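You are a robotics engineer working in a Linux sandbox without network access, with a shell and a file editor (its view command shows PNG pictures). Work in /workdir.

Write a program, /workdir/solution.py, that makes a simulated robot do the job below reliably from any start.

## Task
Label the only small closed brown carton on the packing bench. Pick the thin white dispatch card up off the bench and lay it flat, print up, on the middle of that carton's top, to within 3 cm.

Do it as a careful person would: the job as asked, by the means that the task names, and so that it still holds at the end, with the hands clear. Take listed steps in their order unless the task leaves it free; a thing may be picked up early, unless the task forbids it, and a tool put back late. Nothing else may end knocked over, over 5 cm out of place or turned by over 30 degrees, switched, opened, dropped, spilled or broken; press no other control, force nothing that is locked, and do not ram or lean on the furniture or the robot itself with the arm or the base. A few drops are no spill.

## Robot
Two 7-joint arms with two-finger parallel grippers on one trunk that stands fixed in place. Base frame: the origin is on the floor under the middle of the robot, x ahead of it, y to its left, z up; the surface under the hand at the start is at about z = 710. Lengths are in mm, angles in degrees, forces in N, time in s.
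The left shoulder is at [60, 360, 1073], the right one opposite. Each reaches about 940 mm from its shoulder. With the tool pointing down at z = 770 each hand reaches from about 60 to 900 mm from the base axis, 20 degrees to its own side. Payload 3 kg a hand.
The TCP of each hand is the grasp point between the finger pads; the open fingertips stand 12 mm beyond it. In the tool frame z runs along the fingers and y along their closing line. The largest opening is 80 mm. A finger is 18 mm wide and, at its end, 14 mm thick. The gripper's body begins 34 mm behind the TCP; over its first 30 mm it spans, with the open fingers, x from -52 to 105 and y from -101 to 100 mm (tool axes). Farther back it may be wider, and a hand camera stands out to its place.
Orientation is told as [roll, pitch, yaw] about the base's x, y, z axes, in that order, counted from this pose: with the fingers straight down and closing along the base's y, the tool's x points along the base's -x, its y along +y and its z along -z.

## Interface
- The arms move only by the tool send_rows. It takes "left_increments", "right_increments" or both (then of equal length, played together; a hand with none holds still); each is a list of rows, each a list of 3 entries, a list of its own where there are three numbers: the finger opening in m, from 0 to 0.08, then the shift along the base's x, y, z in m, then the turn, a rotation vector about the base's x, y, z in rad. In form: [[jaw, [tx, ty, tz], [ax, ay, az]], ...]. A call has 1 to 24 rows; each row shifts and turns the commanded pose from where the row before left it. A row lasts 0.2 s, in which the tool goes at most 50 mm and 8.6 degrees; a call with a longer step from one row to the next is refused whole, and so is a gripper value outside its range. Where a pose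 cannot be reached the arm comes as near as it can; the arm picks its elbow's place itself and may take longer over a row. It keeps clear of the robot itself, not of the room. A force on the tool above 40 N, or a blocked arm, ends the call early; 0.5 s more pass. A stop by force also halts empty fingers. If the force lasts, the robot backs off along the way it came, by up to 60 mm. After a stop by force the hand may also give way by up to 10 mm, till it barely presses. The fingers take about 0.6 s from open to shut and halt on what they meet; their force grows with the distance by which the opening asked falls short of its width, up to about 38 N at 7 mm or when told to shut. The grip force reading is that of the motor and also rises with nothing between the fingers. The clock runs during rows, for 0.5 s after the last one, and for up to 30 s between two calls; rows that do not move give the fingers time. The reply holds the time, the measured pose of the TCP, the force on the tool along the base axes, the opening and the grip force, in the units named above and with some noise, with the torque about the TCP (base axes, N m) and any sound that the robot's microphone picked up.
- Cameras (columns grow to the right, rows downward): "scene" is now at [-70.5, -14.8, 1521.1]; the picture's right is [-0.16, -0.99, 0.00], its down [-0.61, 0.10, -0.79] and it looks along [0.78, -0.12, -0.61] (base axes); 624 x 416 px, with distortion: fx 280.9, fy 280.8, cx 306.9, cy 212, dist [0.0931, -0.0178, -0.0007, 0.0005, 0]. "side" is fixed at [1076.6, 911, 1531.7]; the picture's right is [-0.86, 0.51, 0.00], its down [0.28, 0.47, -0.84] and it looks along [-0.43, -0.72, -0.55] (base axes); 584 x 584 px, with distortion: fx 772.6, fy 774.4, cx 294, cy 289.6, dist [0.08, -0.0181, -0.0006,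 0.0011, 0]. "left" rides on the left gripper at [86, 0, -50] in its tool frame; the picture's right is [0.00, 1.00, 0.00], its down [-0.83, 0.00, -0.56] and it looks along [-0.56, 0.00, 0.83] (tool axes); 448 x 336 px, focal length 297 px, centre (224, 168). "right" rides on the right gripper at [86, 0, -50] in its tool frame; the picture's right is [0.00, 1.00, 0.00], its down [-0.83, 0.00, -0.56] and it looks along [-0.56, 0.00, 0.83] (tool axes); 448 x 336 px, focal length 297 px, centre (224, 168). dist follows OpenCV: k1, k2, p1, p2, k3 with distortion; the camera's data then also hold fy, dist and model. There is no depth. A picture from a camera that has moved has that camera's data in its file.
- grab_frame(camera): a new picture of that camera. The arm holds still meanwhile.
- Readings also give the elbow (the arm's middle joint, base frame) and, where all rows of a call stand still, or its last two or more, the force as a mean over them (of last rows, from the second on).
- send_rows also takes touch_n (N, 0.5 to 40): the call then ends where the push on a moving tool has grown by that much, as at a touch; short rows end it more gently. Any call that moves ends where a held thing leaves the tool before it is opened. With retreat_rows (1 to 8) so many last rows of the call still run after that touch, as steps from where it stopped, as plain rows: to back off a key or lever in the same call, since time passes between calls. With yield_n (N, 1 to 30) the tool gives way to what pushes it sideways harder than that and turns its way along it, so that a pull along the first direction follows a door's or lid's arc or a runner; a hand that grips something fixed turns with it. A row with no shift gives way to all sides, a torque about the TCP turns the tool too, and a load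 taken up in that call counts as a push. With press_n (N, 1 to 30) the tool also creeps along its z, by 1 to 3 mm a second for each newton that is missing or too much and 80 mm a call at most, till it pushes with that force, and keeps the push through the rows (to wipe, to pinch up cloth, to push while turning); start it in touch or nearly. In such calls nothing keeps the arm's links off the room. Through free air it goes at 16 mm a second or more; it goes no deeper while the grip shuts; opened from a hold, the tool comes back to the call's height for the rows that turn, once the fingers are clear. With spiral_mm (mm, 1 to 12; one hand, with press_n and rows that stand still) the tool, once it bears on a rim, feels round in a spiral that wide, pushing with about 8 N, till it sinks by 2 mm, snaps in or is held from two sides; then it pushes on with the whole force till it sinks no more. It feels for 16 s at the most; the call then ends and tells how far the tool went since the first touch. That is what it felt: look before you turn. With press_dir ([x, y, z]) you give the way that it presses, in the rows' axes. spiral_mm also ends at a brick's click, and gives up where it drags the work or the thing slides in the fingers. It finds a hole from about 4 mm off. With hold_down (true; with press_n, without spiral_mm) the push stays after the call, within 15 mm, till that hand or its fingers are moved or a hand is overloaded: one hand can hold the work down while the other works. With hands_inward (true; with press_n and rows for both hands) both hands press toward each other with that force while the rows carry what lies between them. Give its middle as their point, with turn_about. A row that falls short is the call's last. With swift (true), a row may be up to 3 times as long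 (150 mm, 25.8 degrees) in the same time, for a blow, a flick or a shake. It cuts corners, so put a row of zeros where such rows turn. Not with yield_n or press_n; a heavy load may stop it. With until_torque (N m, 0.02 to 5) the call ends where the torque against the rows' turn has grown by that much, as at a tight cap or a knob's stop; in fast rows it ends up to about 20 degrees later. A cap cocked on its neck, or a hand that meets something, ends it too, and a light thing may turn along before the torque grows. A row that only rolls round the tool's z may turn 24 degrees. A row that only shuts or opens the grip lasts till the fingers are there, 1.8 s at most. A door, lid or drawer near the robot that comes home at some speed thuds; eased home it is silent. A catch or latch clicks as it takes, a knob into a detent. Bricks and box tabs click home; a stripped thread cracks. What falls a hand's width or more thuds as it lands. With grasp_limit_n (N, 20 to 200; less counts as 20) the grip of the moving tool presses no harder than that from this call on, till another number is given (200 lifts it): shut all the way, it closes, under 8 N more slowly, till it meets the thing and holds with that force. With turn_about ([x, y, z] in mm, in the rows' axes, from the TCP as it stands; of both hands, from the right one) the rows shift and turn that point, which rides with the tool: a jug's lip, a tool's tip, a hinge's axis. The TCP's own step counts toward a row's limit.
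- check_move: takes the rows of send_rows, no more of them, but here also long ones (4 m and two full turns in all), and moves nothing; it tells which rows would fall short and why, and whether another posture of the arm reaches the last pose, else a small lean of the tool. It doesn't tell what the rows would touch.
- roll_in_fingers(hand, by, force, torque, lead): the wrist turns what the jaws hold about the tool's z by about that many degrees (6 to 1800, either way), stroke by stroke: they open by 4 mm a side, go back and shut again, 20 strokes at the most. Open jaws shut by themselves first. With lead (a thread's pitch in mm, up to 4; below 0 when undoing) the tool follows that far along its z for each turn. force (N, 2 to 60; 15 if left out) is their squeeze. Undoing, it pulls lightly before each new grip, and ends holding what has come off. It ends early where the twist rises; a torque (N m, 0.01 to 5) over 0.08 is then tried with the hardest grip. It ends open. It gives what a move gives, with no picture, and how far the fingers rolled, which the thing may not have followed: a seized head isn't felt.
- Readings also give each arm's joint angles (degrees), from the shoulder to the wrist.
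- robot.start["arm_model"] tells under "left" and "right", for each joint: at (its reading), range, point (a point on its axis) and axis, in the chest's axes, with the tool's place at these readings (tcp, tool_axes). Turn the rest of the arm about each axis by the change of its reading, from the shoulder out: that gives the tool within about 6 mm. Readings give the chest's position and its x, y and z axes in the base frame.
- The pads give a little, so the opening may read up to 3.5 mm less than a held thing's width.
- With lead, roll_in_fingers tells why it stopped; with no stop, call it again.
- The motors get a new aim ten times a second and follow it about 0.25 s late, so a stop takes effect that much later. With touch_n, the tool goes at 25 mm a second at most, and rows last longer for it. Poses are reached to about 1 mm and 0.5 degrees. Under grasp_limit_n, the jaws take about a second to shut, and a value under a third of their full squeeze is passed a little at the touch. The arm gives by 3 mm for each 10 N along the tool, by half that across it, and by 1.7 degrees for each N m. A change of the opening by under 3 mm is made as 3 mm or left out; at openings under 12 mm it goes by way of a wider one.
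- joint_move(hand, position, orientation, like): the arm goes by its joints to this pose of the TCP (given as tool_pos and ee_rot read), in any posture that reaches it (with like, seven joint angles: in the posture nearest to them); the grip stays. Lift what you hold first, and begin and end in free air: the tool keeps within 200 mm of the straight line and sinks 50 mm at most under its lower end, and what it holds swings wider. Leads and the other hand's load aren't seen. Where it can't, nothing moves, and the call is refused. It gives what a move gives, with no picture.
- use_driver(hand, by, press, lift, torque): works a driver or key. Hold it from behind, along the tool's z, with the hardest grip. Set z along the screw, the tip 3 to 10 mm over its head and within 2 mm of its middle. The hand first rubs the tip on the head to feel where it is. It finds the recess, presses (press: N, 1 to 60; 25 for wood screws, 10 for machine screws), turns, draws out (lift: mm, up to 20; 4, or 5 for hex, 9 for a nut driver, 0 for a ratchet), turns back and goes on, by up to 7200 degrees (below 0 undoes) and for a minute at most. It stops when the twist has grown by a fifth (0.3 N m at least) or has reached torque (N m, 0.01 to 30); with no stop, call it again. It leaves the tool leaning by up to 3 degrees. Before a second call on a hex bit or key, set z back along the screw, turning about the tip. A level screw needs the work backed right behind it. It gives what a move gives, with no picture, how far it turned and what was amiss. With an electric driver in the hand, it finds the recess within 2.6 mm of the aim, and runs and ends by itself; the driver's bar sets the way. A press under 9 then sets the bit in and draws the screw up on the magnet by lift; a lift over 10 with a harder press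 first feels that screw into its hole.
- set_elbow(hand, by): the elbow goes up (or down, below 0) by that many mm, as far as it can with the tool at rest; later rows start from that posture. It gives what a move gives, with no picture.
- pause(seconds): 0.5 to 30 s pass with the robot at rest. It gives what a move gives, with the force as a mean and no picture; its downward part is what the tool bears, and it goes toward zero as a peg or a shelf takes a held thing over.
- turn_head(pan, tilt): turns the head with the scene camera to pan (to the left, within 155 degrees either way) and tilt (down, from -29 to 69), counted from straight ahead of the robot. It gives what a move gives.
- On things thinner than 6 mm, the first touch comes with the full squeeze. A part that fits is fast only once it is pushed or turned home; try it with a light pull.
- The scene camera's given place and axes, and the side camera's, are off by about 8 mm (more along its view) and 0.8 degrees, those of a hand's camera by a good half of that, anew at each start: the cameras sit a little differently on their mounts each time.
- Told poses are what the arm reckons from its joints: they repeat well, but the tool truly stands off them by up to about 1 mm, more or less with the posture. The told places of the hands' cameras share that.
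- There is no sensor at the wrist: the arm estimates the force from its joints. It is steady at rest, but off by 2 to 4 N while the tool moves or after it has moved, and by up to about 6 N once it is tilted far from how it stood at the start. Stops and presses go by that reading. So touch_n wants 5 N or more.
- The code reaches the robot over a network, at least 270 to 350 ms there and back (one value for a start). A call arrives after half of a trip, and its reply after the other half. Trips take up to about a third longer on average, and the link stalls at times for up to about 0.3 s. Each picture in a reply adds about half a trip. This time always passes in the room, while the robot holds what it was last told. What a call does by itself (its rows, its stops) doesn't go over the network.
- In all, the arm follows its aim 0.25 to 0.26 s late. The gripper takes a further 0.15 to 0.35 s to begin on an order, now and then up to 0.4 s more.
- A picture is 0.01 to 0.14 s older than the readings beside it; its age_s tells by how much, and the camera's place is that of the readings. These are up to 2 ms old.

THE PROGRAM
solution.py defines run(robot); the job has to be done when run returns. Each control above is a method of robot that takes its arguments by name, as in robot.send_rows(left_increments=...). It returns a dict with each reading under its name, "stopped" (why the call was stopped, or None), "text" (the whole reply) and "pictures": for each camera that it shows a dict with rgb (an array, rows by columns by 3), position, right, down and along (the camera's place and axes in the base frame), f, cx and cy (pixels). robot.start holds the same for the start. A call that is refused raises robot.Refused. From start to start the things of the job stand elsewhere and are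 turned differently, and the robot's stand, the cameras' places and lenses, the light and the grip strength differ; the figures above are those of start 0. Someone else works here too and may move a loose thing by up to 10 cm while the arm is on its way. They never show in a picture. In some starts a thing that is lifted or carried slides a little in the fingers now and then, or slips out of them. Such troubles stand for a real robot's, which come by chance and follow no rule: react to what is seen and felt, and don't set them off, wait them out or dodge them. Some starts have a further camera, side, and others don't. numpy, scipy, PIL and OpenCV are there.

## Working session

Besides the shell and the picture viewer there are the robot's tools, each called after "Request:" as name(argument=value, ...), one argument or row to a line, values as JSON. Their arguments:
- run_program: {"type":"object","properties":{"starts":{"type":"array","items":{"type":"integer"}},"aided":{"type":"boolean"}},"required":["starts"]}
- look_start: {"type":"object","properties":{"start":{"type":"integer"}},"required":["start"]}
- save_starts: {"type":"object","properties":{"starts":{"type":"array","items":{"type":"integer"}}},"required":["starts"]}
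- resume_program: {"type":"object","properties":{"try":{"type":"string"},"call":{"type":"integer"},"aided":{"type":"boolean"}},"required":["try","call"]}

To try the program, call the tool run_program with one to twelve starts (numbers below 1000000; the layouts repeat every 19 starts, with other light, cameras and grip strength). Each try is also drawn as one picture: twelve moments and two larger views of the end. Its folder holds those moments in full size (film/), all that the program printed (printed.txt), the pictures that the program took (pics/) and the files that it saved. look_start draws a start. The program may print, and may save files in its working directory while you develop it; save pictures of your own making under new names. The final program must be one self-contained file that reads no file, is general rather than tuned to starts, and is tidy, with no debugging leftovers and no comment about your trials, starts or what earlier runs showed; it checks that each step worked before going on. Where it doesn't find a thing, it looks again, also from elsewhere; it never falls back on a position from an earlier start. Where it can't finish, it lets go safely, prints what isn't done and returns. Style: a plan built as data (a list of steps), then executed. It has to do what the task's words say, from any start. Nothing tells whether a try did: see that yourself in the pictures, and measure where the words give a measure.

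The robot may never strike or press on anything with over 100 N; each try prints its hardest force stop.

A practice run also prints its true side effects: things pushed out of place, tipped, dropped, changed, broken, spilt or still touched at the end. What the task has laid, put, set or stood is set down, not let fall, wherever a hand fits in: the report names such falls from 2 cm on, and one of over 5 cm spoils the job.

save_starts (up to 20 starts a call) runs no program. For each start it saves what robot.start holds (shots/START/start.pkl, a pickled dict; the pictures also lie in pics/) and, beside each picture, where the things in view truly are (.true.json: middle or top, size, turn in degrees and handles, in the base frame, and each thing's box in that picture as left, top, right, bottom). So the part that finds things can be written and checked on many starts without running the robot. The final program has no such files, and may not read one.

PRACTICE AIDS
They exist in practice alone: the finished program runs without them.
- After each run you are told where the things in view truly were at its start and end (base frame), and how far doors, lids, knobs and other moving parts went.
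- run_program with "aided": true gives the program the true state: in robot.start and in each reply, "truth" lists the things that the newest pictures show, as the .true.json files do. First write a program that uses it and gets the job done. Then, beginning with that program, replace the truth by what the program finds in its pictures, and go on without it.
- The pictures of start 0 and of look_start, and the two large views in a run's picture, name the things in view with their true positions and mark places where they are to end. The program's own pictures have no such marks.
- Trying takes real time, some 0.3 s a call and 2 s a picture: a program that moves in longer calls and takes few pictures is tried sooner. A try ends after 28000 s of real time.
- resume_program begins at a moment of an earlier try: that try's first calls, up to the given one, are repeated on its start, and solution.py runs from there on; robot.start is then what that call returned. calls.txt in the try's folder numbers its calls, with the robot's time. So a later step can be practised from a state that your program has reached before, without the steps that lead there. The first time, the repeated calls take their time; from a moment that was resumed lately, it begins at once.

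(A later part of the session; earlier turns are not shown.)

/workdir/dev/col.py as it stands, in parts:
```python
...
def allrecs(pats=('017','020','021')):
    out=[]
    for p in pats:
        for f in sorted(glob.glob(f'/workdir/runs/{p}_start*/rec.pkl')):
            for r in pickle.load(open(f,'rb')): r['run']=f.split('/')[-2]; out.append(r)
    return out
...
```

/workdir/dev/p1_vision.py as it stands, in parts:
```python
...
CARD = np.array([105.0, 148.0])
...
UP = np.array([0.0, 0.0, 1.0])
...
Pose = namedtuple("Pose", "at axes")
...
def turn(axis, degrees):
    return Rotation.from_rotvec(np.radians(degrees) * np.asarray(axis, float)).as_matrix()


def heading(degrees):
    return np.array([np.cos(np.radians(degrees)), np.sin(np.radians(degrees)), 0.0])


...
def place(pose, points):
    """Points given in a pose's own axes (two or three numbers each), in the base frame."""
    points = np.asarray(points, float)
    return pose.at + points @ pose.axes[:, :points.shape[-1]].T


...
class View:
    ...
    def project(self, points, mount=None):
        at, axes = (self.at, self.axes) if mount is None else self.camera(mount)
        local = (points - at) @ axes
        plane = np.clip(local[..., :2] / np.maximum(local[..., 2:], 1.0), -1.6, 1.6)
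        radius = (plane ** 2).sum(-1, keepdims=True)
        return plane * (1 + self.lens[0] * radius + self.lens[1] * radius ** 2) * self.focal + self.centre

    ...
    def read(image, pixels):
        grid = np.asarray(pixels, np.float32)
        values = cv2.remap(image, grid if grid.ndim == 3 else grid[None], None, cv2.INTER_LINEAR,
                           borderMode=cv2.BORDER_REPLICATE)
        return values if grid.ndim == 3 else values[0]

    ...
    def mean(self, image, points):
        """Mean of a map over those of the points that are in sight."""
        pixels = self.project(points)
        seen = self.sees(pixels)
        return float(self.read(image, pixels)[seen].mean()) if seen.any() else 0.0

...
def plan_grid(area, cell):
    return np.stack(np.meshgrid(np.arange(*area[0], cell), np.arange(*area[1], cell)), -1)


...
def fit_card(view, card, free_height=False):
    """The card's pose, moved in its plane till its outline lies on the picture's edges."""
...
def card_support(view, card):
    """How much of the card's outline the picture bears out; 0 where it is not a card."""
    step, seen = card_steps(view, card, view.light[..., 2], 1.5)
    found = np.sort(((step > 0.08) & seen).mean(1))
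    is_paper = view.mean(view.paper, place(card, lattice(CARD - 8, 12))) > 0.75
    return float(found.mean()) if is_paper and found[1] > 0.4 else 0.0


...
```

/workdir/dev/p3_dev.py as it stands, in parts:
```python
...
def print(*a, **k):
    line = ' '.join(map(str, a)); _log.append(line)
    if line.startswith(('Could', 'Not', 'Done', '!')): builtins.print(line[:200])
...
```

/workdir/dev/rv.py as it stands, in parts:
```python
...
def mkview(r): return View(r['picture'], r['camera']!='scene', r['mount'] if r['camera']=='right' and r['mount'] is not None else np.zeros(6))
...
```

```bash
cd /workdir/dev; for s in 2 4 6 0 1; do echo "### $s"; awk '/== take the card/{f=1} f' ../runs/022_start$s/log.txt | sed 's/ cpu.*//; s/tilt /t/; s/\.0\b//g' | cut -c1-130; done
```

```text
### 2
== take the card by its faces call 56 t 88.1
   card 65 true [626, -236, 710] -91 t0 err 0.8 1.1 0 yaw 0.4 1.00 ink 0.082
   card 73 true [658, -235, 935] -91 t0 err 0.1 -0.2 0 yaw 0.8 0.97 ink 0.088
== turn the card print up call 73 t 118.7
   [check] 74 left hand would fall short: row 2, 3 (row 2: joint 2, 7 at its end (1 is at the shoulder); short by 2 mm and 18 degr
   card 80 true [658, -233, 935] 93 t179 err 0.1 0.5 -1.3 yaw 0.2 0.97 ink 0.007
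== carry the card to the carton call 80 t 130.2
   card 86 true [748, 35, 923] 80 t165 err 0.6 0.6 -1.6 yaw -0.2 0.94 ink 0.010
   change 0
== lay the card down call 86 t 139.1
   card 88 true [747, 34, 830] 80 t165 err 1.4 1.7 -1.3 yaw -0.1 0.95 ink 0.009
   change 0
   card 101 true [747, 35, 801] 80 t180 err 0.4 0.6 0 yaw 0 1.00 ink 0.000
   change 0
== check the result call 101 t 170.8
Could not check the result: the card lies print down.
Not done: check the result.
### 4
== take the card by its faces call 42 t 58.7
   card 51 true [523, 81, 710] -90 t0 err -1.2 0.6 0 yaw -0.1 1.00 ink 0.082
   card 59 true [553, 82, 935] -90 t0 err -0.8 -0.2 0.2 yaw 0.3 0.95 ink 0.086
== carry the card to the carton call 59 t 85.1
   card 65 true [782, 170, 922] -114 t15 err -0.9 -0.8 0.8 yaw -0.3 0.91 ink 0.093
   change 0
== lay the card down call 65 t 92.4
   card 67 true [783, 170, 828] -114 t15 err -1.1 0.4 -0.2 yaw -0.2 0.92 ink 0.089
   change 0
   card 80 true [794, 160, 801] -108 t0 err -1 0.8 0 yaw 0.1 1.00 ink 0.079
   change 0
== check the result call 80 t 122.9
Done: the card lies print up on the carton, 15 mm from its middle.
### 6
== take the card by its faces call 55 t 87.9
   card 64 true [576, -255, 710] -90 t0 err -0.4 -0.3 0 yaw -0.5 1.00 ink 0.066
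   card 72 true [606, -255, 936] -91 t0 err -0.5 -0.1 -0.1 yaw 0.3 0.97 ink 0.073
== carry the card to the carton call 72 t 117.2
   [text] 73 ['heard: thud']
   card 81 None (true [595, -255, 710] -89 t180) 
Could not carry the card to the carton: the card is not seen in the hand.
== find the carton and the card call 81 t 131.9
   card 85 None (true [595, -255, 710] -89 t180) 
   card 88 None (true [595, -255, 710] -89 t180) 
   card 91 None (true [595, -255, 710] -89 t180) 
   card 97 None (true [595, -255, 710] -89 t180) 
   carton 100 true [786, 55, 755] -159 t0 err -2.1 -1.6 0 yaw -0.4 0.81
   card 103 true [595, -255, 710] -89 t180 err -0.6 -0 0 yaw -0.5 1.00 ink 0.000
== slide the card over the bench's edge call 103 t 168.3
   under right True
   card 114 true [576, -255, 710] -90 t180 err -1 0.3 0 yaw 0.4 1.00 ink 0.000
== take the card by its faces call 114 t 186.2
   card 123 true [576, -255, 710] -90 t180 err -0.2 -0 0 yaw 0.4 1.00 ink 0.000
   card 131 true [605, -255, 936] -90 t180 err -0.4 1 -1.5 yaw 0.3 0.97 ink 0.007
== turn the card print up call 131 t 214.8
   [check] 132 left hand would fall short: row 2, 3 (row 2: joint 2, 7 at its end (1 is at the shoulder); short by 1 mm and 17 deg
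   card 138 true [605, -254, 936] 91 t0 err -0.5 -1 0.7 yaw -0.5 0.98 ink 0.069
== carry the card to the carton call 138 t 226
   card 144 true [782, 53, 923] 111 t15 err 0.1 -2.1 1.3 yaw -1.3 0.90 ink 0.052
   change 0
== lay the card down call 144 t 235.2
   card 146 true [782, 55, 828] 110 t15 err 0.6 -1.1 1.6 yaw -0.2 0.89 ink 0.044
   change 0
   card 159 true [768, 50, 801] 110 t0 err -0.3 -0.3 0 yaw -0.2 1.00 ink 0.056
   change 0
== check the result call 159 t 267.7
Done: the card lies print up on the carton, 17 mm from its middle.
### 0
== take the card by its faces call 53 t 86.7
   card 62 true [575, -260, 710] -90 t0 err 0.1 0.1 0 yaw -0.5 1.00 ink 0.099
   card 70 true [605, -261, 935] -91 t1 err 0.5 1 -0.6 yaw 0.3 0.98 ink 0.105
== carry the card to the carton call 70 t 114.8
   card 77 None (true [670, 257, 923] -28 t15) 
Could not carry the card to the carton: the card is not seen in the hand.
== find the carton and the card call 77 t 127.2
   card 82 true [605, -261, 935] -90 t0 err 0.2 1.2 -1.1 yaw -0.2 0.98 ink 0.104
== carry the card to the carton call 82 t 138.8
   card 89 None (true [670, 257, 923] -28 t15) 
Could not carry the card to the carton: the card is not seen in the hand.
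== find the carton and the card call 89 t 151
   card 94 true [605, -261, 934] -90 t0 err 0.2 1.3 -1.3 yaw -0.5 0.98 ink 0.106
== carry the card to the carton call 94 t 162.8
   card 101 true [670, 257, 923] -29 t15 err -0.2 0.5 -1.3 yaw -0.2 0.66 ink 0.049
   change 0
== lay the card down call 101 t 175.3
   card 103 true [670, 259, 829] -28 t15 err -0.1 0.4 -1.2 yaw 0.1 0.66 ink 0.060
   change 0
   card 116 true [674, 265, 801] -28 t0 err -1 0.2 0 yaw -0.4 1.00 ink 0.090
   change 0
== centre the card call 116 t 206.3
   under right True
   card 126 true [648, 275, 801] -28 t0 err 0.6 0.9 0 yaw -0.4 1.00 ink 0.086
   change 0
== check the result call 126 t 223.9
Done: the card lies print up on the carton, 2 mm from its middle.
### 1
== take the card by its faces call 66 t 109.7
   card 75 true [526, -286, 710] -91 t0 err -0.3 -0.4 0 yaw -0.1 1.00 ink 0.070
   card 83 true [557, -286, 936] -91 t0 err -0.2 0.7 -0.8 yaw -0.1 0.96 ink 0.075
== carry the card to the carton call 83 t 139.9
   card 93 None (true [602, -157, 710] -88 t180) 
Could not carry the card to the carton: the card is not seen in the hand.
== find the carton and the card call 93 t 156.4
   card 97 None (true [602, -157, 710] -88 t180) 
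   card 100 None (true [602, -157, 710] -88 t180) 
   card 103 None (true [602, -157, 710] -88 t180) 
   card 109 None (true [602, -157, 710] -88 t180) 
   carton 112 true [685, 76, 755] -52 t0 err -0.4 -1 0 yaw 1.5 0.83
   card 115 true [602, -157, 710] -88 t180 err -1.9 -0.5 0 yaw 0.7 1.00 ink 0.000
   card 118 true [602, -157, 710] -88 t180 err -0.5 0.7 0 yaw 0.7 1.00 ink 0.000
== slide the card over the bench's edge call 118 t 198.5
   under right True
   card 129 true [524, -156, 710] -88 t180 err -0.1 0.4 0 yaw 0.5 1.00 ink 0.000
== take the card by its faces call 129 t 220.3
   card 138 true [524, -156, 710] -88 t180 err 0.1 -0 0 yaw 0.5 1.00 ink 0.000
   card 146 true [554, -155, 936] -88 t180 err 0.5 0.8 -1.8 yaw 0.8 0.98 ink 0.008
== turn the card print up call 146 t 249.7
   [check] 147 left hand would fall short: row 2, 3 (row 2: joint 2, 7 at its end (1 is at the shoulder); short by 2 mm and 20 deg
   card 153 true [554, -157, 936] 89 t1 err 0.5 -0.3 0.2 yaw 0.3 0.97 ink 0.064
== carry the card to the carton call 153 t 261.4
   card 159 true [682, 74, 923] 129 t15 err 0.4 -1.3 0.2 yaw 0.7 0.97 ink 0.059
   change 0
== lay the card down call 159 t 269.8
   card 161 true [684, 77, 830] 130 t15 err 1.1 -1.1 0.3 yaw -0.4 0.93 ink 0.051
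   change 0
   card 174 true [684, 76, 801] 130 t0 err 0 -0.3 0 yaw -0.1 1.00 ink 0.053
   change 0
== check the result call 174 t 301.9
Done: the card lies print up on the carton, 1 mm from its middle.
```

View /workdir/runs/022_start6/film.png

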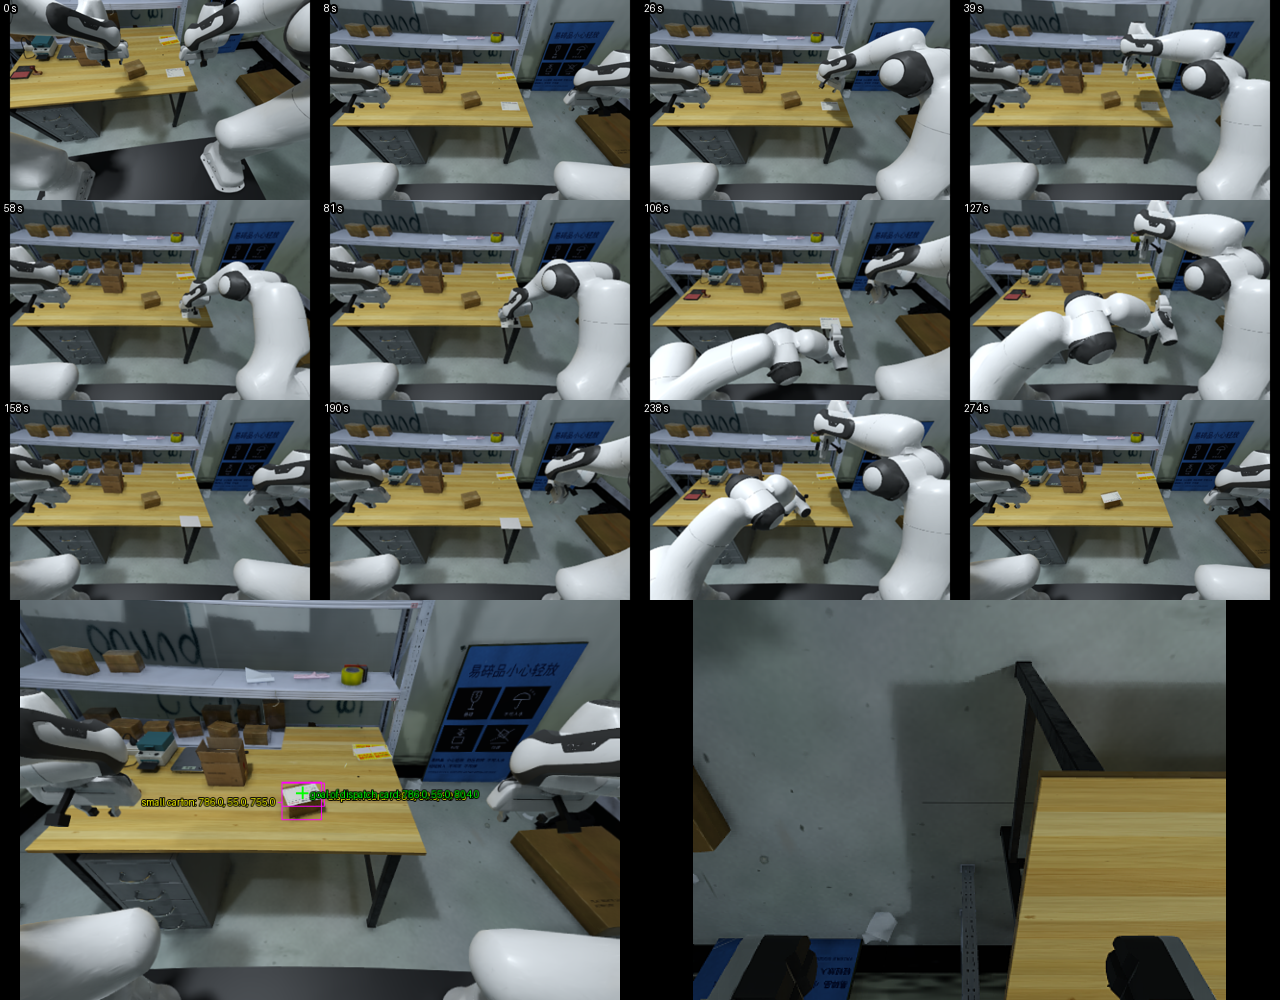

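```bash
cd /workdir/dev; cat > evi.py <<'EOF'
from evk import *
def tc(r):
    L=Pose(*r['left']); t=r['truth']['dispatch card']; h=L.axes[:,2]*[1,1,0]
    tilt=t['tilt'] if t['tilt']<90 else 180-t['tilt']
    h=h/np.linalg.norm(h) if tilt>3 else heading(0)
    return Pose(np.array(t['centre'],float),turn(np.cross(UP,h),tilt)@turn(UP,t['yaw']+90)),t['tilt']>90
if __name__=='__main__':
  R=allrecs(('017','020','021','022')); P=[];tiles=[];low=[]
  for r in R:
    if r['camera']!='right' or 'dispatch card' not in r['truth']: continue
    v=mkview(r); c,down=tc(r)
    if np.linalg.norm(v.project(c.at[None])[0]-v.centre)>110 or np.linalg.norm(v.at-c.at)<200: continue
    c=fit_card(v,c); s=card_support(v,c)
    if c.at[2]>810:
        if s<0.8: low.append((s,r))
        continue
    if s<0.9: continue
    grid=plan_grid([(-h,h) for h in CARD/2-4],1.0); px=v.project(place(c,grid)); grey=v.read(v.light[...,1],px)
    bh=cv2.morphologyEx(grey,cv2.MORPH_BLACKHAT,np.ones((9,9),np.uint8))
    P.append((down,np.linalg.norm(v.at-c.at),*[(bh>t).mean() for t in(0.04,0.06,0.08,0.1,0.15)],np.percentile(bh,98),np.median(bh),r['run'],r['call'],r['step']))
  A=np.array([p[:9] for p in P],float)
  np.set_printoptions(precision=3,suppress=True,linewidth=150)
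  print('up',(A[:,0]==0).sum(),'min',A[A[:,0]==0].min(0)[2:],'max median',A[:,8].max()); print('down',(A[:,0]==1).sum(),'max',A[A[:,0]==1].max(0)[2:])
  for p in sorted([p for p in P if not p[0]],key=lambda p:p[6])[:8]: print(np.array(p[1:9]),p[9:])
  low.sort(key=lambda x:x[0]); print([(round(s,2),r['run'],r['call']) for s,r in low])
  for s,r in low[:6]: tiles.append(r['picture']['rgb'])
  cv2.imwrite('/tmp/m.png',np.vstack([np.hstack(tiles[:3]),np.hstack(tiles[3:6])])[...,::-1])
EOF
python3 evi.py
```

```text
up 348 min [0.069 0.043 0.026 0.014 0.001 0.089 0.002] max median 0.012108802795410156
down 16 max [0.043 0.035 0.031 0.028 0.02  0.146 0.005]
[518.618   0.069   0.043   0.026   0.014   0.001   0.089   0.002] ('021_start18', 15, 'gauge the camera')
[518.378   0.073   0.046   0.028   0.015   0.001   0.092   0.003] ('021_start20', 15, 'gauge the camera')
[520.35    0.087   0.059   0.039   0.02    0.002   0.1     0.004] ('021_start27', 23, 'gauge the camera')
[517.824   0.126   0.065   0.047   0.03    0.009   0.117   0.009] ('020_start8', 15, 'gauge the camera')
[523.41    0.109   0.067   0.05    0.035   0.01    0.121   0.004] ('022_start7', 15, 'gauge the camera')
[521.243   0.134   0.07    0.05    0.036   0.011   0.128   0.005] ('020_start13', 15, 'gauge the camera')
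[524.446   0.107   0.067   0.049   0.035   0.012   0.129   0.004] ('020_start7', 15, 'gauge the camera')
[519.278   0.168   0.098   0.064   0.042   0.013   0.136   0.008] ('021_start19', 15, 'gauge the camera')
[(0.53, '017_start3', 92), (0.57, '017_start3', 113), (0.64, '022_start0', 77), (0.65, '022_start0', 89), (0.66, '022_start0', 101), (0.67, '022_start0', 103), (0.68, '017_start5', 87), (0.68, '022_start4', 65), (0.69, '017_start4', 65), (0.69, '020_start11', 101), (0.69, '021_start24', 91), (0.69, '022_start4', 67), (0.7, '017_start5', 85), (0.7, '020_start11', 103), (0.71, '021_start16', 79), (0.71, '021_start16', 77), (0.71, '022_start16', 96), (0.72, '017_start3', 110), (0.72, '020_start14', 91), (0.72, '022_start16', 98), (0.73, '017_start0', 79), (0.73, '017_start3', 105), (0.73, '017_start4', 67), (0.73, '020_start10', 68), (0.74, '017_start3', 87), (0.74, '020_start10', 66), (0.74, '021_start24', 89), (0.75, '017_start0', 77), (0.75, '020_start14', 89), (0.76, '021_start26', 78), (0.77, '021_start19', 103), (0.79, '020_start7', 88), (0.79, '021_start15', 90), (0.79, '021_start19', 101), (0.79, '022_start7', 99)]
```

View /tmp/m.png

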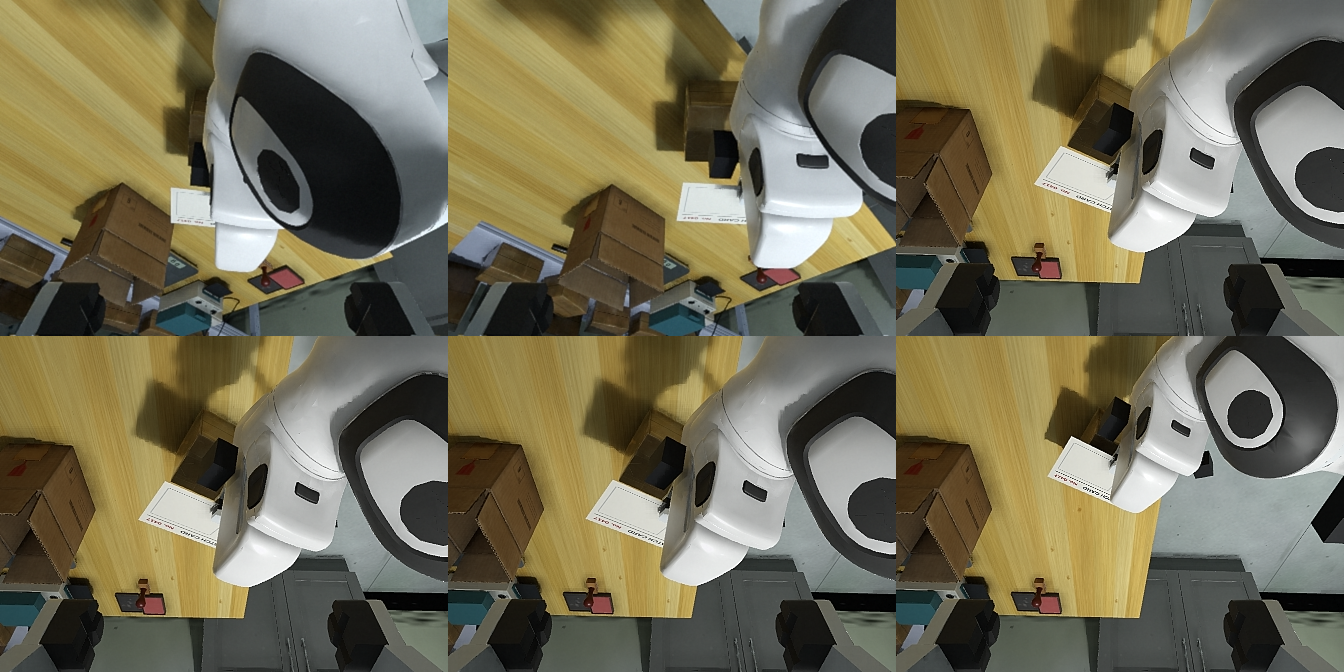

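```bash
cd /workdir/dev; cat mk.sh; cat p1_vision.py
```

```text
cd /workdir/dev; if [ "$1" = final ]; then cat p1_vision.py p2_job.py > ../solution.py; else cat p1_vision.py p2_job.py p3_dev.py $2 > ../solution.py; fi; python3 -m py_compile ../solution.py; rm -rf ../__pycache__
"""Lay the dispatch card, print up, on the middle of the small carton's top.

The card is too thin to pinch off the bench, so one hand slides it part way over the
bench's front edge. The left hand, held level, takes it by its faces and lays it down.
The right hand's camera watches every step. Lengths are in mm and angles in degrees.
"""
import itertools
from collections import namedtuple

import cv2
import numpy as np
from scipy.optimize import least_squares, minimize
from scipy.spatial.transform import Rotation

# The job's things. A thing's own x runs along its short side.
CARD = np.array([105.0, 148.0])
CARTON = np.array([102.0, 138.0])
CARTON_HEIGHT = 91.0
BENCH_HEIGHT = 710.0
WORK_AREA = ((380.0, 1040.0), (-620.0, 640.0))
TOLERANCE = 30.0

# The robot.
SHOULDERS = {"left": np.array([60.0, 360.0, 1073.0]), "right": np.array([60.0, -360.0, 1073.0])}
ARM_LENGTH, WRIST_OFFSET, TOOL_LENGTH = 719.0, 88.0, 207.0
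FINGERTIP, FINGER_WIDTH, FINGER_THICKNESS, PALM = 12.0, 18.0, 15.0, 34.0
BODY = (np.array([[-52, -104], [40, -104], [40, 104], [-52, 104]], float),
        np.array([[40, -30], [108, -30], [108, 30], [40, 30]], float))
CAMERA_AT, CAMERA_SLANT = np.array([86.0, 0.0, -50.0]), 34.3
LEVEL_POSTURE = [70, 50, -10, 118, -110, 70, 80]
DOWN_POSTURE = [0, 0, 0, 135, 0, 45, 0]

# The way of working.
PRESS = 14.0            # N on the card while it is slid
STROKE = 140.0          # longest slide between two looks
GRIP_DEPTH = 17.0       # fingertips past the card's edge
TIP_ROOM = 15.0         # between the fingertips and the bench's edge at the grip
BALANCE = 15.0          # the least by which the card's middle stays over the bench
LAY_TILT = 15.0         # of the card as it meets the carton; the level hand then clears the bench
RAMP_TILT = 40.0        # of the lower finger, steep enough not to drag the card's edge along
WELL_CENTRED = 22.0     # a card that lands farther from the middle is slid towards it
CHANGE = 300.0          # square mm by which two views differ at least when the carton has moved
TRAVEL_HEIGHT = BENCH_HEIGHT + 225.0
OVER_LEFT_HAND = BENCH_HEIGHT + 410.0
ATTEMPTS = 6

UP = np.array([0.0, 0.0, 1.0])
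DOWN_AXES = np.diag([-1.0, 1.0, -1.0])
CORNERS = np.array([[-0.5, -0.5], [0.5, -0.5], [0.5, 0.5], [-0.5, 0.5]])

Pose = namedtuple("Pose", "at axes")
Edge = namedtuple("Edge", "at inward")
BENCH = Pose(BENCH_HEIGHT * UP, np.eye(3))


# ---------------------------------------------------------------- geometry

def turn(axis, degrees):
    return Rotation.from_rotvec(np.radians(degrees) * np.asarray(axis, float)).as_matrix()


def heading(degrees):
    return np.array([np.cos(np.radians(degrees)), np.sin(np.radians(degrees)), 0.0])


def bearing(vector):
    return float(np.degrees(np.arctan2(vector[1], vector[0])))


def wrap(degrees, period):
    return (degrees + period / 2) % period - period / 2


def gap(a, b):
    """Level distance between two points."""
    return float(np.hypot(a[0] - b[0], a[1] - b[1]))


def flat(x, y, z, yaw):
    return Pose(np.array([x, y, z], float), turn(UP, yaw))


def yaw_of(pose):
    return bearing(pose.axes[:, 0])


def place(pose, points):
    """Points given in a pose's own axes (two or three numbers each), in the base frame."""
    points = np.asarray(points, float)
    return pose.at + points @ pose.axes[:, :points.shape[-1]].T


def chain(outer, inner):
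    return Pose(place(outer, inner.at), outer.axes @ inner.axes)


def inverse(pose):
    return Pose(-pose.at @ pose.axes, pose.axes.T)


def moved(pose, shift):
    return Pose(pose.at + shift, pose.axes)


def lifted_to(pose, height):
    return moved(pose, (height - pose.at[2]) * UP)


def shifted(pose, x, y, yaw, z=0.0):
    """A pose moved along its own axes and turned about its own z."""
    return Pose(place(pose, [x, y, z]), pose.axes @ turn(UP, yaw))


def between(a, b, share):
    twist = Rotation.from_matrix(b.axes @ a.axes.T).as_rotvec()
    return Pose(a.at + share * (b.at - a.at), Rotation.from_rotvec(share * twist).as_matrix() @ a.axes)


def outline(pose, size):
    return place(pose, CORNERS * size)


def clearance(a, b):
    """The widest level gap that a side of either of two convex outlines leaves to the other."""
    a, b = np.asarray(a)[:, :2], np.asarray(b)[:, :2]
    sides = np.vstack([np.roll(a, 1, 0) - a, np.roll(b, 1, 0) - b])
    normals = sides[:, ::-1] * [1, -1] / np.maximum(np.hypot(*sides.T), 1e-9)[:, None]
    on_a, on_b = a @ normals.T, b @ normals.T
    return float(np.maximum(on_a.min(0) - on_b.max(0), on_b.min(0) - on_a.max(0)).max())


def lattice(size, count):
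    """Evenly spread points in a centred rectangle."""
    steps = (np.arange(count) + 0.5) / count - 0.5
    return np.stack(np.meshgrid(steps, steps), -1).reshape(-1, 2) * size


# ---------------------------------------------------------------- pictures

def blur(image, sigma):
    return cv2.GaussianBlur(image, (0, 0), sigma)


class View:
    """A picture with its camera, and the colour maps that the finders work on."""

    def __init__(self, picture, on_hand, mount=np.zeros(6)):
        self.picture = picture
        self.at, self.axes = self.camera(mount)
        self.focal = np.array([picture["f"], picture.get("fy", picture["f"])])
        self.centre = np.array([picture["cx"], picture["cy"]])
        self.lens = np.asarray(picture.get("dist", np.zeros(5)), float)
        rgb = np.asarray(picture["rgb"], np.float32) + 4
        self.open = np.ones(rgb.shape[:2], np.float32)
        if on_hand:
            rows, columns = np.indices(rgb.shape[:2])
            self.open[(rows - self.centre[1] > 0.22 * self.focal[1])
                      & (abs(columns - self.centre[0]) > 0.3 * self.focal[0])] = 0

        self.light = np.log(blur(rgb, 0.8))
        soft = np.log(blur(rgb, 1.3))
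        red, yellow = soft[..., 0] - soft[..., 1], soft[..., 1] - soft[..., 2]
        coloured = (yellow > 0.3) & (red > -0.05) & (soft[..., 1] > np.log(50))
        if coloured.sum() < 500:
            coloured = yellow >= np.percentile(yellow, 95)
        # From here on, colours are counted from that of the bench's wood.
        red, yellow, green, blue = (channel - np.median(channel[coloured])
                                    for channel in (red, yellow, soft[..., 1], soft[..., 2]))
        self.warm = np.clip((yellow + 0.42) / 0.15, 0, 1) * np.clip((red + 0.13) / 0.05, 0, 1)
        self.paper = (1 - self.warm) * np.clip((blue + 0.7) / 0.3, 0, 1)
        # Grain and shade shift the wood's red and yellow together; cardboard is redder than that.
        redder = blur(red - 0.3 * yellow - 0.015 * green, 1.0)
        self.brown = self.warm * np.clip((redder - 0.015) / 0.035, 0, 1)
        self.wood = self.warm - self.brown

    def camera(self, mount):
        """The camera's place and axes, corrected by a shift and a turn in its own axes."""
        axes = np.column_stack([self.picture[name] for name in ("right", "down", "along")])
        return (np.asarray(self.picture["position"], float) + axes @ mount[:3],
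                axes @ Rotation.from_rotvec(mount[3:], degrees=True).as_matrix())

    def project(self, points, mount=None):
        at, axes = (self.at, self.axes) if mount is None else self.camera(mount)
        local = (points - at) @ axes
        plane = np.clip(local[..., :2] / np.maximum(local[..., 2:], 1.0), -1.6, 1.6)
        radius = (plane ** 2).sum(-1, keepdims=True)
        return plane * (1 + self.lens[0] * radius + self.lens[1] * radius ** 2) * self.focal + self.centre

    @staticmethod
    def read(image, pixels):
        grid = np.asarray(pixels, np.float32)
        values = cv2.remap(image, grid if grid.ndim == 3 else grid[None], None, cv2.INTER_LINEAR,
                           borderMode=cv2.BORDER_REPLICATE)
        return values if grid.ndim == 3 else values[0]

    def sees(self, pixels):
        inside = ((pixels > 2) & (pixels < np.array(self.open.shape[::-1]) - 3)).all(-1)
        return inside & (self.read(self.open, pixels) > 0.99)

    def hide(self, points):
        """Leave out the part of the picture that a convex body with these corners covers."""
        hull = cv2.convexHull(np.round(self.project(points)).astype(np.int32))
        cv2.fillConvexPoly(self.open, hull, 0)

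    def mean(self, image, points):
        """Mean of a map over those of the points that are in sight."""
        pixels = self.project(points)
        seen = self.sees(pixels)
        return float(self.read(image, pixels)[seen].mean()) if seen.any() else 0.0

    def steps(self, image, lines, middle, width):
        """Inside less outside value of a map along lines, and where that is in sight."""
        ends = self.project(np.asarray(lines))
        along = ends[:, 1] - ends[:, 0]
        inward = along[:, ::-1] * [1, -1] / np.maximum(np.hypot(*along.T), 1e-6)[:, None]
        inward *= np.sign(((self.project(middle) - ends[:, 0]) * inward).sum(1))[:, None]
        pixels = ends[:, :1] + np.linspace(0.06, 0.94, 24)[:, None] * along[:, None]
        inner, outer = pixels + width * inward[:, None], pixels - width * inward[:, None]
        return self.read(image, inner) - self.read(image, outer), self.sees(pixels)


def climb(score, start, steps):
    """The nearest peak of a score, and its height."""
    start = np.asarray(start, float)
    simplex = np.vstack([start, start + np.diag(steps)])
    best = minimize(lambda numbers: -score(*numbers), start, method="Nelder-Mead",
                    options=dict(initial_simplex=simplex, xatol=0.1, fatol=1e-3, maxfev=250))
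    return best.x, -best.fun


def peaks(scores, count, spacing):
    """Rows and columns of the highest, well separated peaks of a map."""
    scores = scores.copy()
    for _ in range(count):
        row, column = np.unravel_index(scores.argmax(), scores.shape)
        yield row, column
        cv2.circle(scores, (int(column), int(row)), spacing, -9.0, -1)


def plan_grid(area, cell):
    return np.stack(np.meshgrid(np.arange(*area[0], cell), np.arange(*area[1], cell)), -1)


def around(point, reach):
    return tuple((value - reach, value + reach) for value in point[:2])


def sides(corners):
    return np.stack([corners, np.roll(corners, -1, 0)], 1)


# ---------------------------------------------------------------- finding the card

def card_steps(view, card, image, width):
    return view.steps(image, sides(outline(card, CARD)), card.at, width)


def fit_card(view, card, free_height=False):
    """The card's pose, moved in its plane till its outline lies on the picture's edges."""
    for sigma in (1.5, 0.3):
        blue = blur(view.light[..., 2], sigma)

        def score(*move):
            step, seen = card_steps(view, shifted(card, *move), blue, sigma + 0.8)
            return (np.tanh(step / 0.6) * seen).mean()

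        steps = [2.0, 2.0, 2.0] + [4.0] * free_height
        card = shifted(card, *climb(score, np.zeros(len(steps)), steps)[0])
    return card


def card_support(view, card):
    """How much of the card's outline the picture bears out; 0 where it is not a card."""
    step, seen = card_steps(view, card, view.light[..., 2], 1.5)
    found = np.sort(((step > 0.08) & seen).mean(1))
    is_paper = view.mean(view.paper, place(card, lattice(CARD - 8, 12))) > 0.75
    return float(found.mean()) if is_paper and found[1] > 0.4 else 0.0


def find_card(view, area, plane=BENCH):
    """The card's pose in a plane, searched over an area of the plane's own x and y; or None."""
    cell = 3.0
    grid = plan_grid(around(np.mean(area, 1), np.ptp(area, 1).max() / 2 + 90), cell)
    pixels = view.project(place(plane, grid))
    seen = view.sees(pixels)
    down, across = np.gradient(blur(view.read(view.light[..., 2], pixels), 1.0))
    strength = seen / (np.hypot(down, across) + 0.06)
    # Summed over a rectangle, this gives the inward slope along its rim, less what is not paper.
    inflow = -np.gradient(down * strength, axis=0) - np.gradient(across * strength, axis=1)
    worth = (inflow * cell / (2 * CARD.sum())
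             + np.where(seen, view.read(view.paper, pixels) - 1, -0.3) * cell ** 2 / CARD.prod())
    yaws = np.arange(-90.0, 90.0, 5.0)
    stencil = plan_grid(around((0, 0), 93), cell) + cell / 2
    scores = np.stack([
        cv2.filter2D(worth.astype(np.float32), -1, np.clip(
            (CARD / 2 - abs(stencil @ turn(UP, yaw)[:2, :2])) / cell + 0.5, 0, 1).prod(-1))
        for yaw in yaws])
    allowed = (abs(grid - np.mean(area, 1)) <= np.ptp(area, 1) / 2).all(-1)
    fits = [fit_card(view, shifted(plane, *grid[peak], yaws[scores[:, peak[0], peak[1]].argmax()]))
            for peak in peaks(np.where(allowed, scores.max(0), -9).astype(np.float32), 3, 12)]
    best = max(fits, key=lambda card: card_support(view, card))
    return best if card_support(view, best) > 0.65 else None


def ink(view, card):
    """Share of the card's face that is print: fine marks darker than the paper around them."""
    grid = plan_grid([(-half, half) for half in CARD / 2 - 4], 1.0)
    pixels = view.project(place(card, grid))
    grey = view.read(view.light[..., 1], pixels)
    marks = cv2.morphologyEx(grey, cv2.MORPH_BLACKHAT, np.ones((9, 9), np.uint8)) > 0.15
    seen = view.sees(pixels)
    return float((marks & seen).sum() / max(seen.sum(), 1))


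def shows_print(view, card):
    return ink(view, card) > 0.012


# ---------------------------------------------------------------- finding the carton

def carton_lines(view, carton):
    """The carton's edges that a camera sees: four of its top, those of its foot, two upright.

    Also gives which of the four sides face the camera.
    """
    top = outline(carton, CARTON)
    foot = top - CARTON_HEIGHT * UP
    middles = (top + np.roll(top, -1, 0)) / 2
    facing = ((middles - carton.at) * (view.at - middles)).sum(1) > 0
    upright = np.stack([top, foot], 1)[facing != np.roll(facing, 1)]
    return np.vstack([sides(top), sides(foot)[facing], upright]), facing


def rim_sum(view, lines, facing, values):
    """The sum of values along the edges at which the carton's brown ends.

    A glossy side may mirror the bench; then the brown ends at its top edge, not at its foot.
    """
    values = values.mean(1) * np.hypot(*np.diff(view.project(lines), axis=1)[:, 0].T)
    top, foot, upright = np.split(values, [4, 4 + facing.sum()])
    return float(top[~facing].sum() + np.maximum(top[facing], foot).sum() + upright.sum())


def carton_score(view, carton, brown, width, sharp=0.0):
    """How well the carton's rim parts brown from the rest, and its edges lie on sharp ones."""
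    lines, facing = carton_lines(view, carton)
    step, seen = view.steps(brown, lines, carton.at, width)
    score = rim_sum(view, lines, facing, step * seen) / rim_sum(view, lines, facing, np.ones_like(step))
    if sharp:
        contrast = abs(view.steps(view.light, lines, carton.at, 1.2)[0].mean(-1))
        score += sharp * float((np.tanh(contrast / 0.3) * seen).mean())
    return score


def carton_support(view, carton):
    """How much of the carton's rim the picture bears out; 0 where it is not a carton."""
    lines, facing = carton_lines(view, carton)
    step, seen = view.steps(blur(view.brown, 1.0), lines, carton.at, 4.0)
    found, in_sight, whole = (rim_sum(view, lines, facing, values)
                              for values in ((step > 0.2) & seen, seen, np.ones_like(step)))
    is_brown = view.mean(view.wood, place(carton, lattice(CARTON * 0.85, 8))) < 0.3
    return found / max(in_sight, 0.85 * whole) * is_brown


def fit_carton(view, carton):
    """The pose of the carton's top, moved till the carton's edges lie on the picture's."""
    scale = view.focal[0] / np.linalg.norm(carton.at - view.at)
    stages = [(7 * scale, 9 * scale, 0.0, 10.0), (1.5, 3.0, 0.5, 4.0), (0.5, 2.0, 1.5, 2.0)]
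    for sigma, width, sharp, step in stages:
        brown = blur(view.brown, sigma)
        move, _ = climb(lambda *move: carton_score(view, shifted(carton, *move), brown, width, sharp),
                        np.zeros(3), [step] * 3)
        carton = shifted(carton, *move)
    return carton


def find_carton(view, area):
    """The pose of the small carton's top, searched over an area of the bench; or None."""
    cell = 6.0
    grid = plan_grid(area, cell)
    pixels = view.project(place(moved(BENCH, CARTON_HEIGHT / 2 * UP), grid))
    brown = view.read(view.brown, pixels) * view.sees(pixels)
    blobs = blur(brown, 30 / cell) - 0.7 * blur(brown, 80 / cell)
    fits = []
    for peak in peaks(blobs.astype(np.float32), 4, 15):
        if blobs[peak] < 0.15:
            break
        scale = view.focal[0] / np.linalg.norm(place(BENCH, grid[peak]) - view.at)
        soft = blur(view.brown, 9 * scale)
        guesses = [flat(*(grid[peak] + offset), BENCH_HEIGHT + CARTON_HEIGHT, yaw)
                   for offset in lattice(60, 3) for yaw in range(0, 180, 15)]
        guesses.sort(key=lambda guess: -carton_score(view, guess, soft, 12 * scale))
        other = next(g for g in guesses if abs(wrap(yaw_of(g) - yaw_of(guesses[0]), 180)) > 40)
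        pair = [fit_carton(view, guess) for guess in (guesses[0], other)]
        fits.append(max(pair, key=lambda fit: carton_score(view, fit, view.brown, 2.0, 1.0)))
    best = max(fits, key=lambda fit: carton_support(view, fit), default=None)
    return best if fits and carton_support(view, best) > 0.6 else None


def changed_area(before, after, carton):
    """The area near the carton that is brown in one of two views from one place, wood in the other."""
    cell = 4.0
    points = place(lifted_to(carton, carton.at[2] - CARTON_HEIGHT / 2), plan_grid(around((0, 0), 170), cell))
    maps = []
    for view in (before, after):
        pixels = view.project(points)
        maps.append([(view.read(image, pixels) > 0.8) & view.sees(pixels) for image in (view.brown, view.wood)])
    (was_brown, was_wood), (is_brown, is_wood) = maps
    changed = (was_brown & is_wood | was_wood & is_brown).astype(np.uint8)
    return float(cv2.morphologyEx(changed, cv2.MORPH_OPEN, np.ones((3, 3), np.uint8)).sum() * cell ** 2)


# ---------------------------------------------------------------- finding the bench's edge

def find_edge(view):
    """The bench's front edge, as the line where wood begins; or None."""
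    cell = 2.0
    grid = plan_grid((WORK_AREA[0], around(view.at, 350)[1]), cell)
    pixels = view.project(place(BENCH, grid))
    seen, warm = view.sees(pixels), view.read(view.warm, pixels) > 0.5
    run = 8
    before = cv2.blur((seen & ~warm).astype(np.float32), (run, 1), anchor=(run - 1, 0))
    after = cv2.blur((seen & warm).astype(np.float32), (run, 1), anchor=(0, 0))
    begins = (before[:, :-1] > 0.8) & (after[:, 1:] > 0.8) & ~warm[:, :-1] & warm[:, 1:]
    rows = np.flatnonzero(begins.any(1))
    points = grid[rows, begins[rows].argmax(1)] + [cell / 2, 0]
    if len(points) < 50:
        return None
    on_line = []
    for slant in np.arange(-20.0, 20.1, 0.5):
        depths = points @ heading(slant)[:2]
        near = abs(depths[:, None] - depths) < 2.5
        on_line.append(points[near[near.sum(1).argmax()]])
    points = max(on_line, key=len)
    if len(points) < 50 or np.ptp(points[:, 1]) < 170:
        return None
    slope = np.polyfit(points[:, 1], points[:, 0], 1)[0]
    return Edge(place(BENCH, points.mean(0)), heading(-np.degrees(np.arctan(slope))))


def fit_mount(sightings):
    """The camera's shift and turn on its mount, from views of the card as it lay still.

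    Gives these six numbers and the error that is left, in pixels.
    """
    first = sightings[0][1]
    corners = []
    for view, card in sightings:
        half_turns = round((yaw_of(first) - yaw_of(card)) / 180)
        corners.append(view.project(outline(shifted(card, 0, 0, 180 * half_turns), CARD)))

    def errors(numbers):
        model = outline(flat(numbers[6], numbers[7], BENCH_HEIGHT, numbers[8]), CARD)
        misses = [(view.project(model, numbers[:6]) - seen).ravel()
                  for (view, _), seen in zip(sightings, corners)]
        return np.concatenate(misses + [numbers[:3] / 10, numbers[3:6]])

    best = least_squares(errors, [0] * 6 + [*first.at[:2], yaw_of(first)])
    return best.x[:6], float(np.sqrt(np.mean(best.fun[:-6] ** 2)))
```

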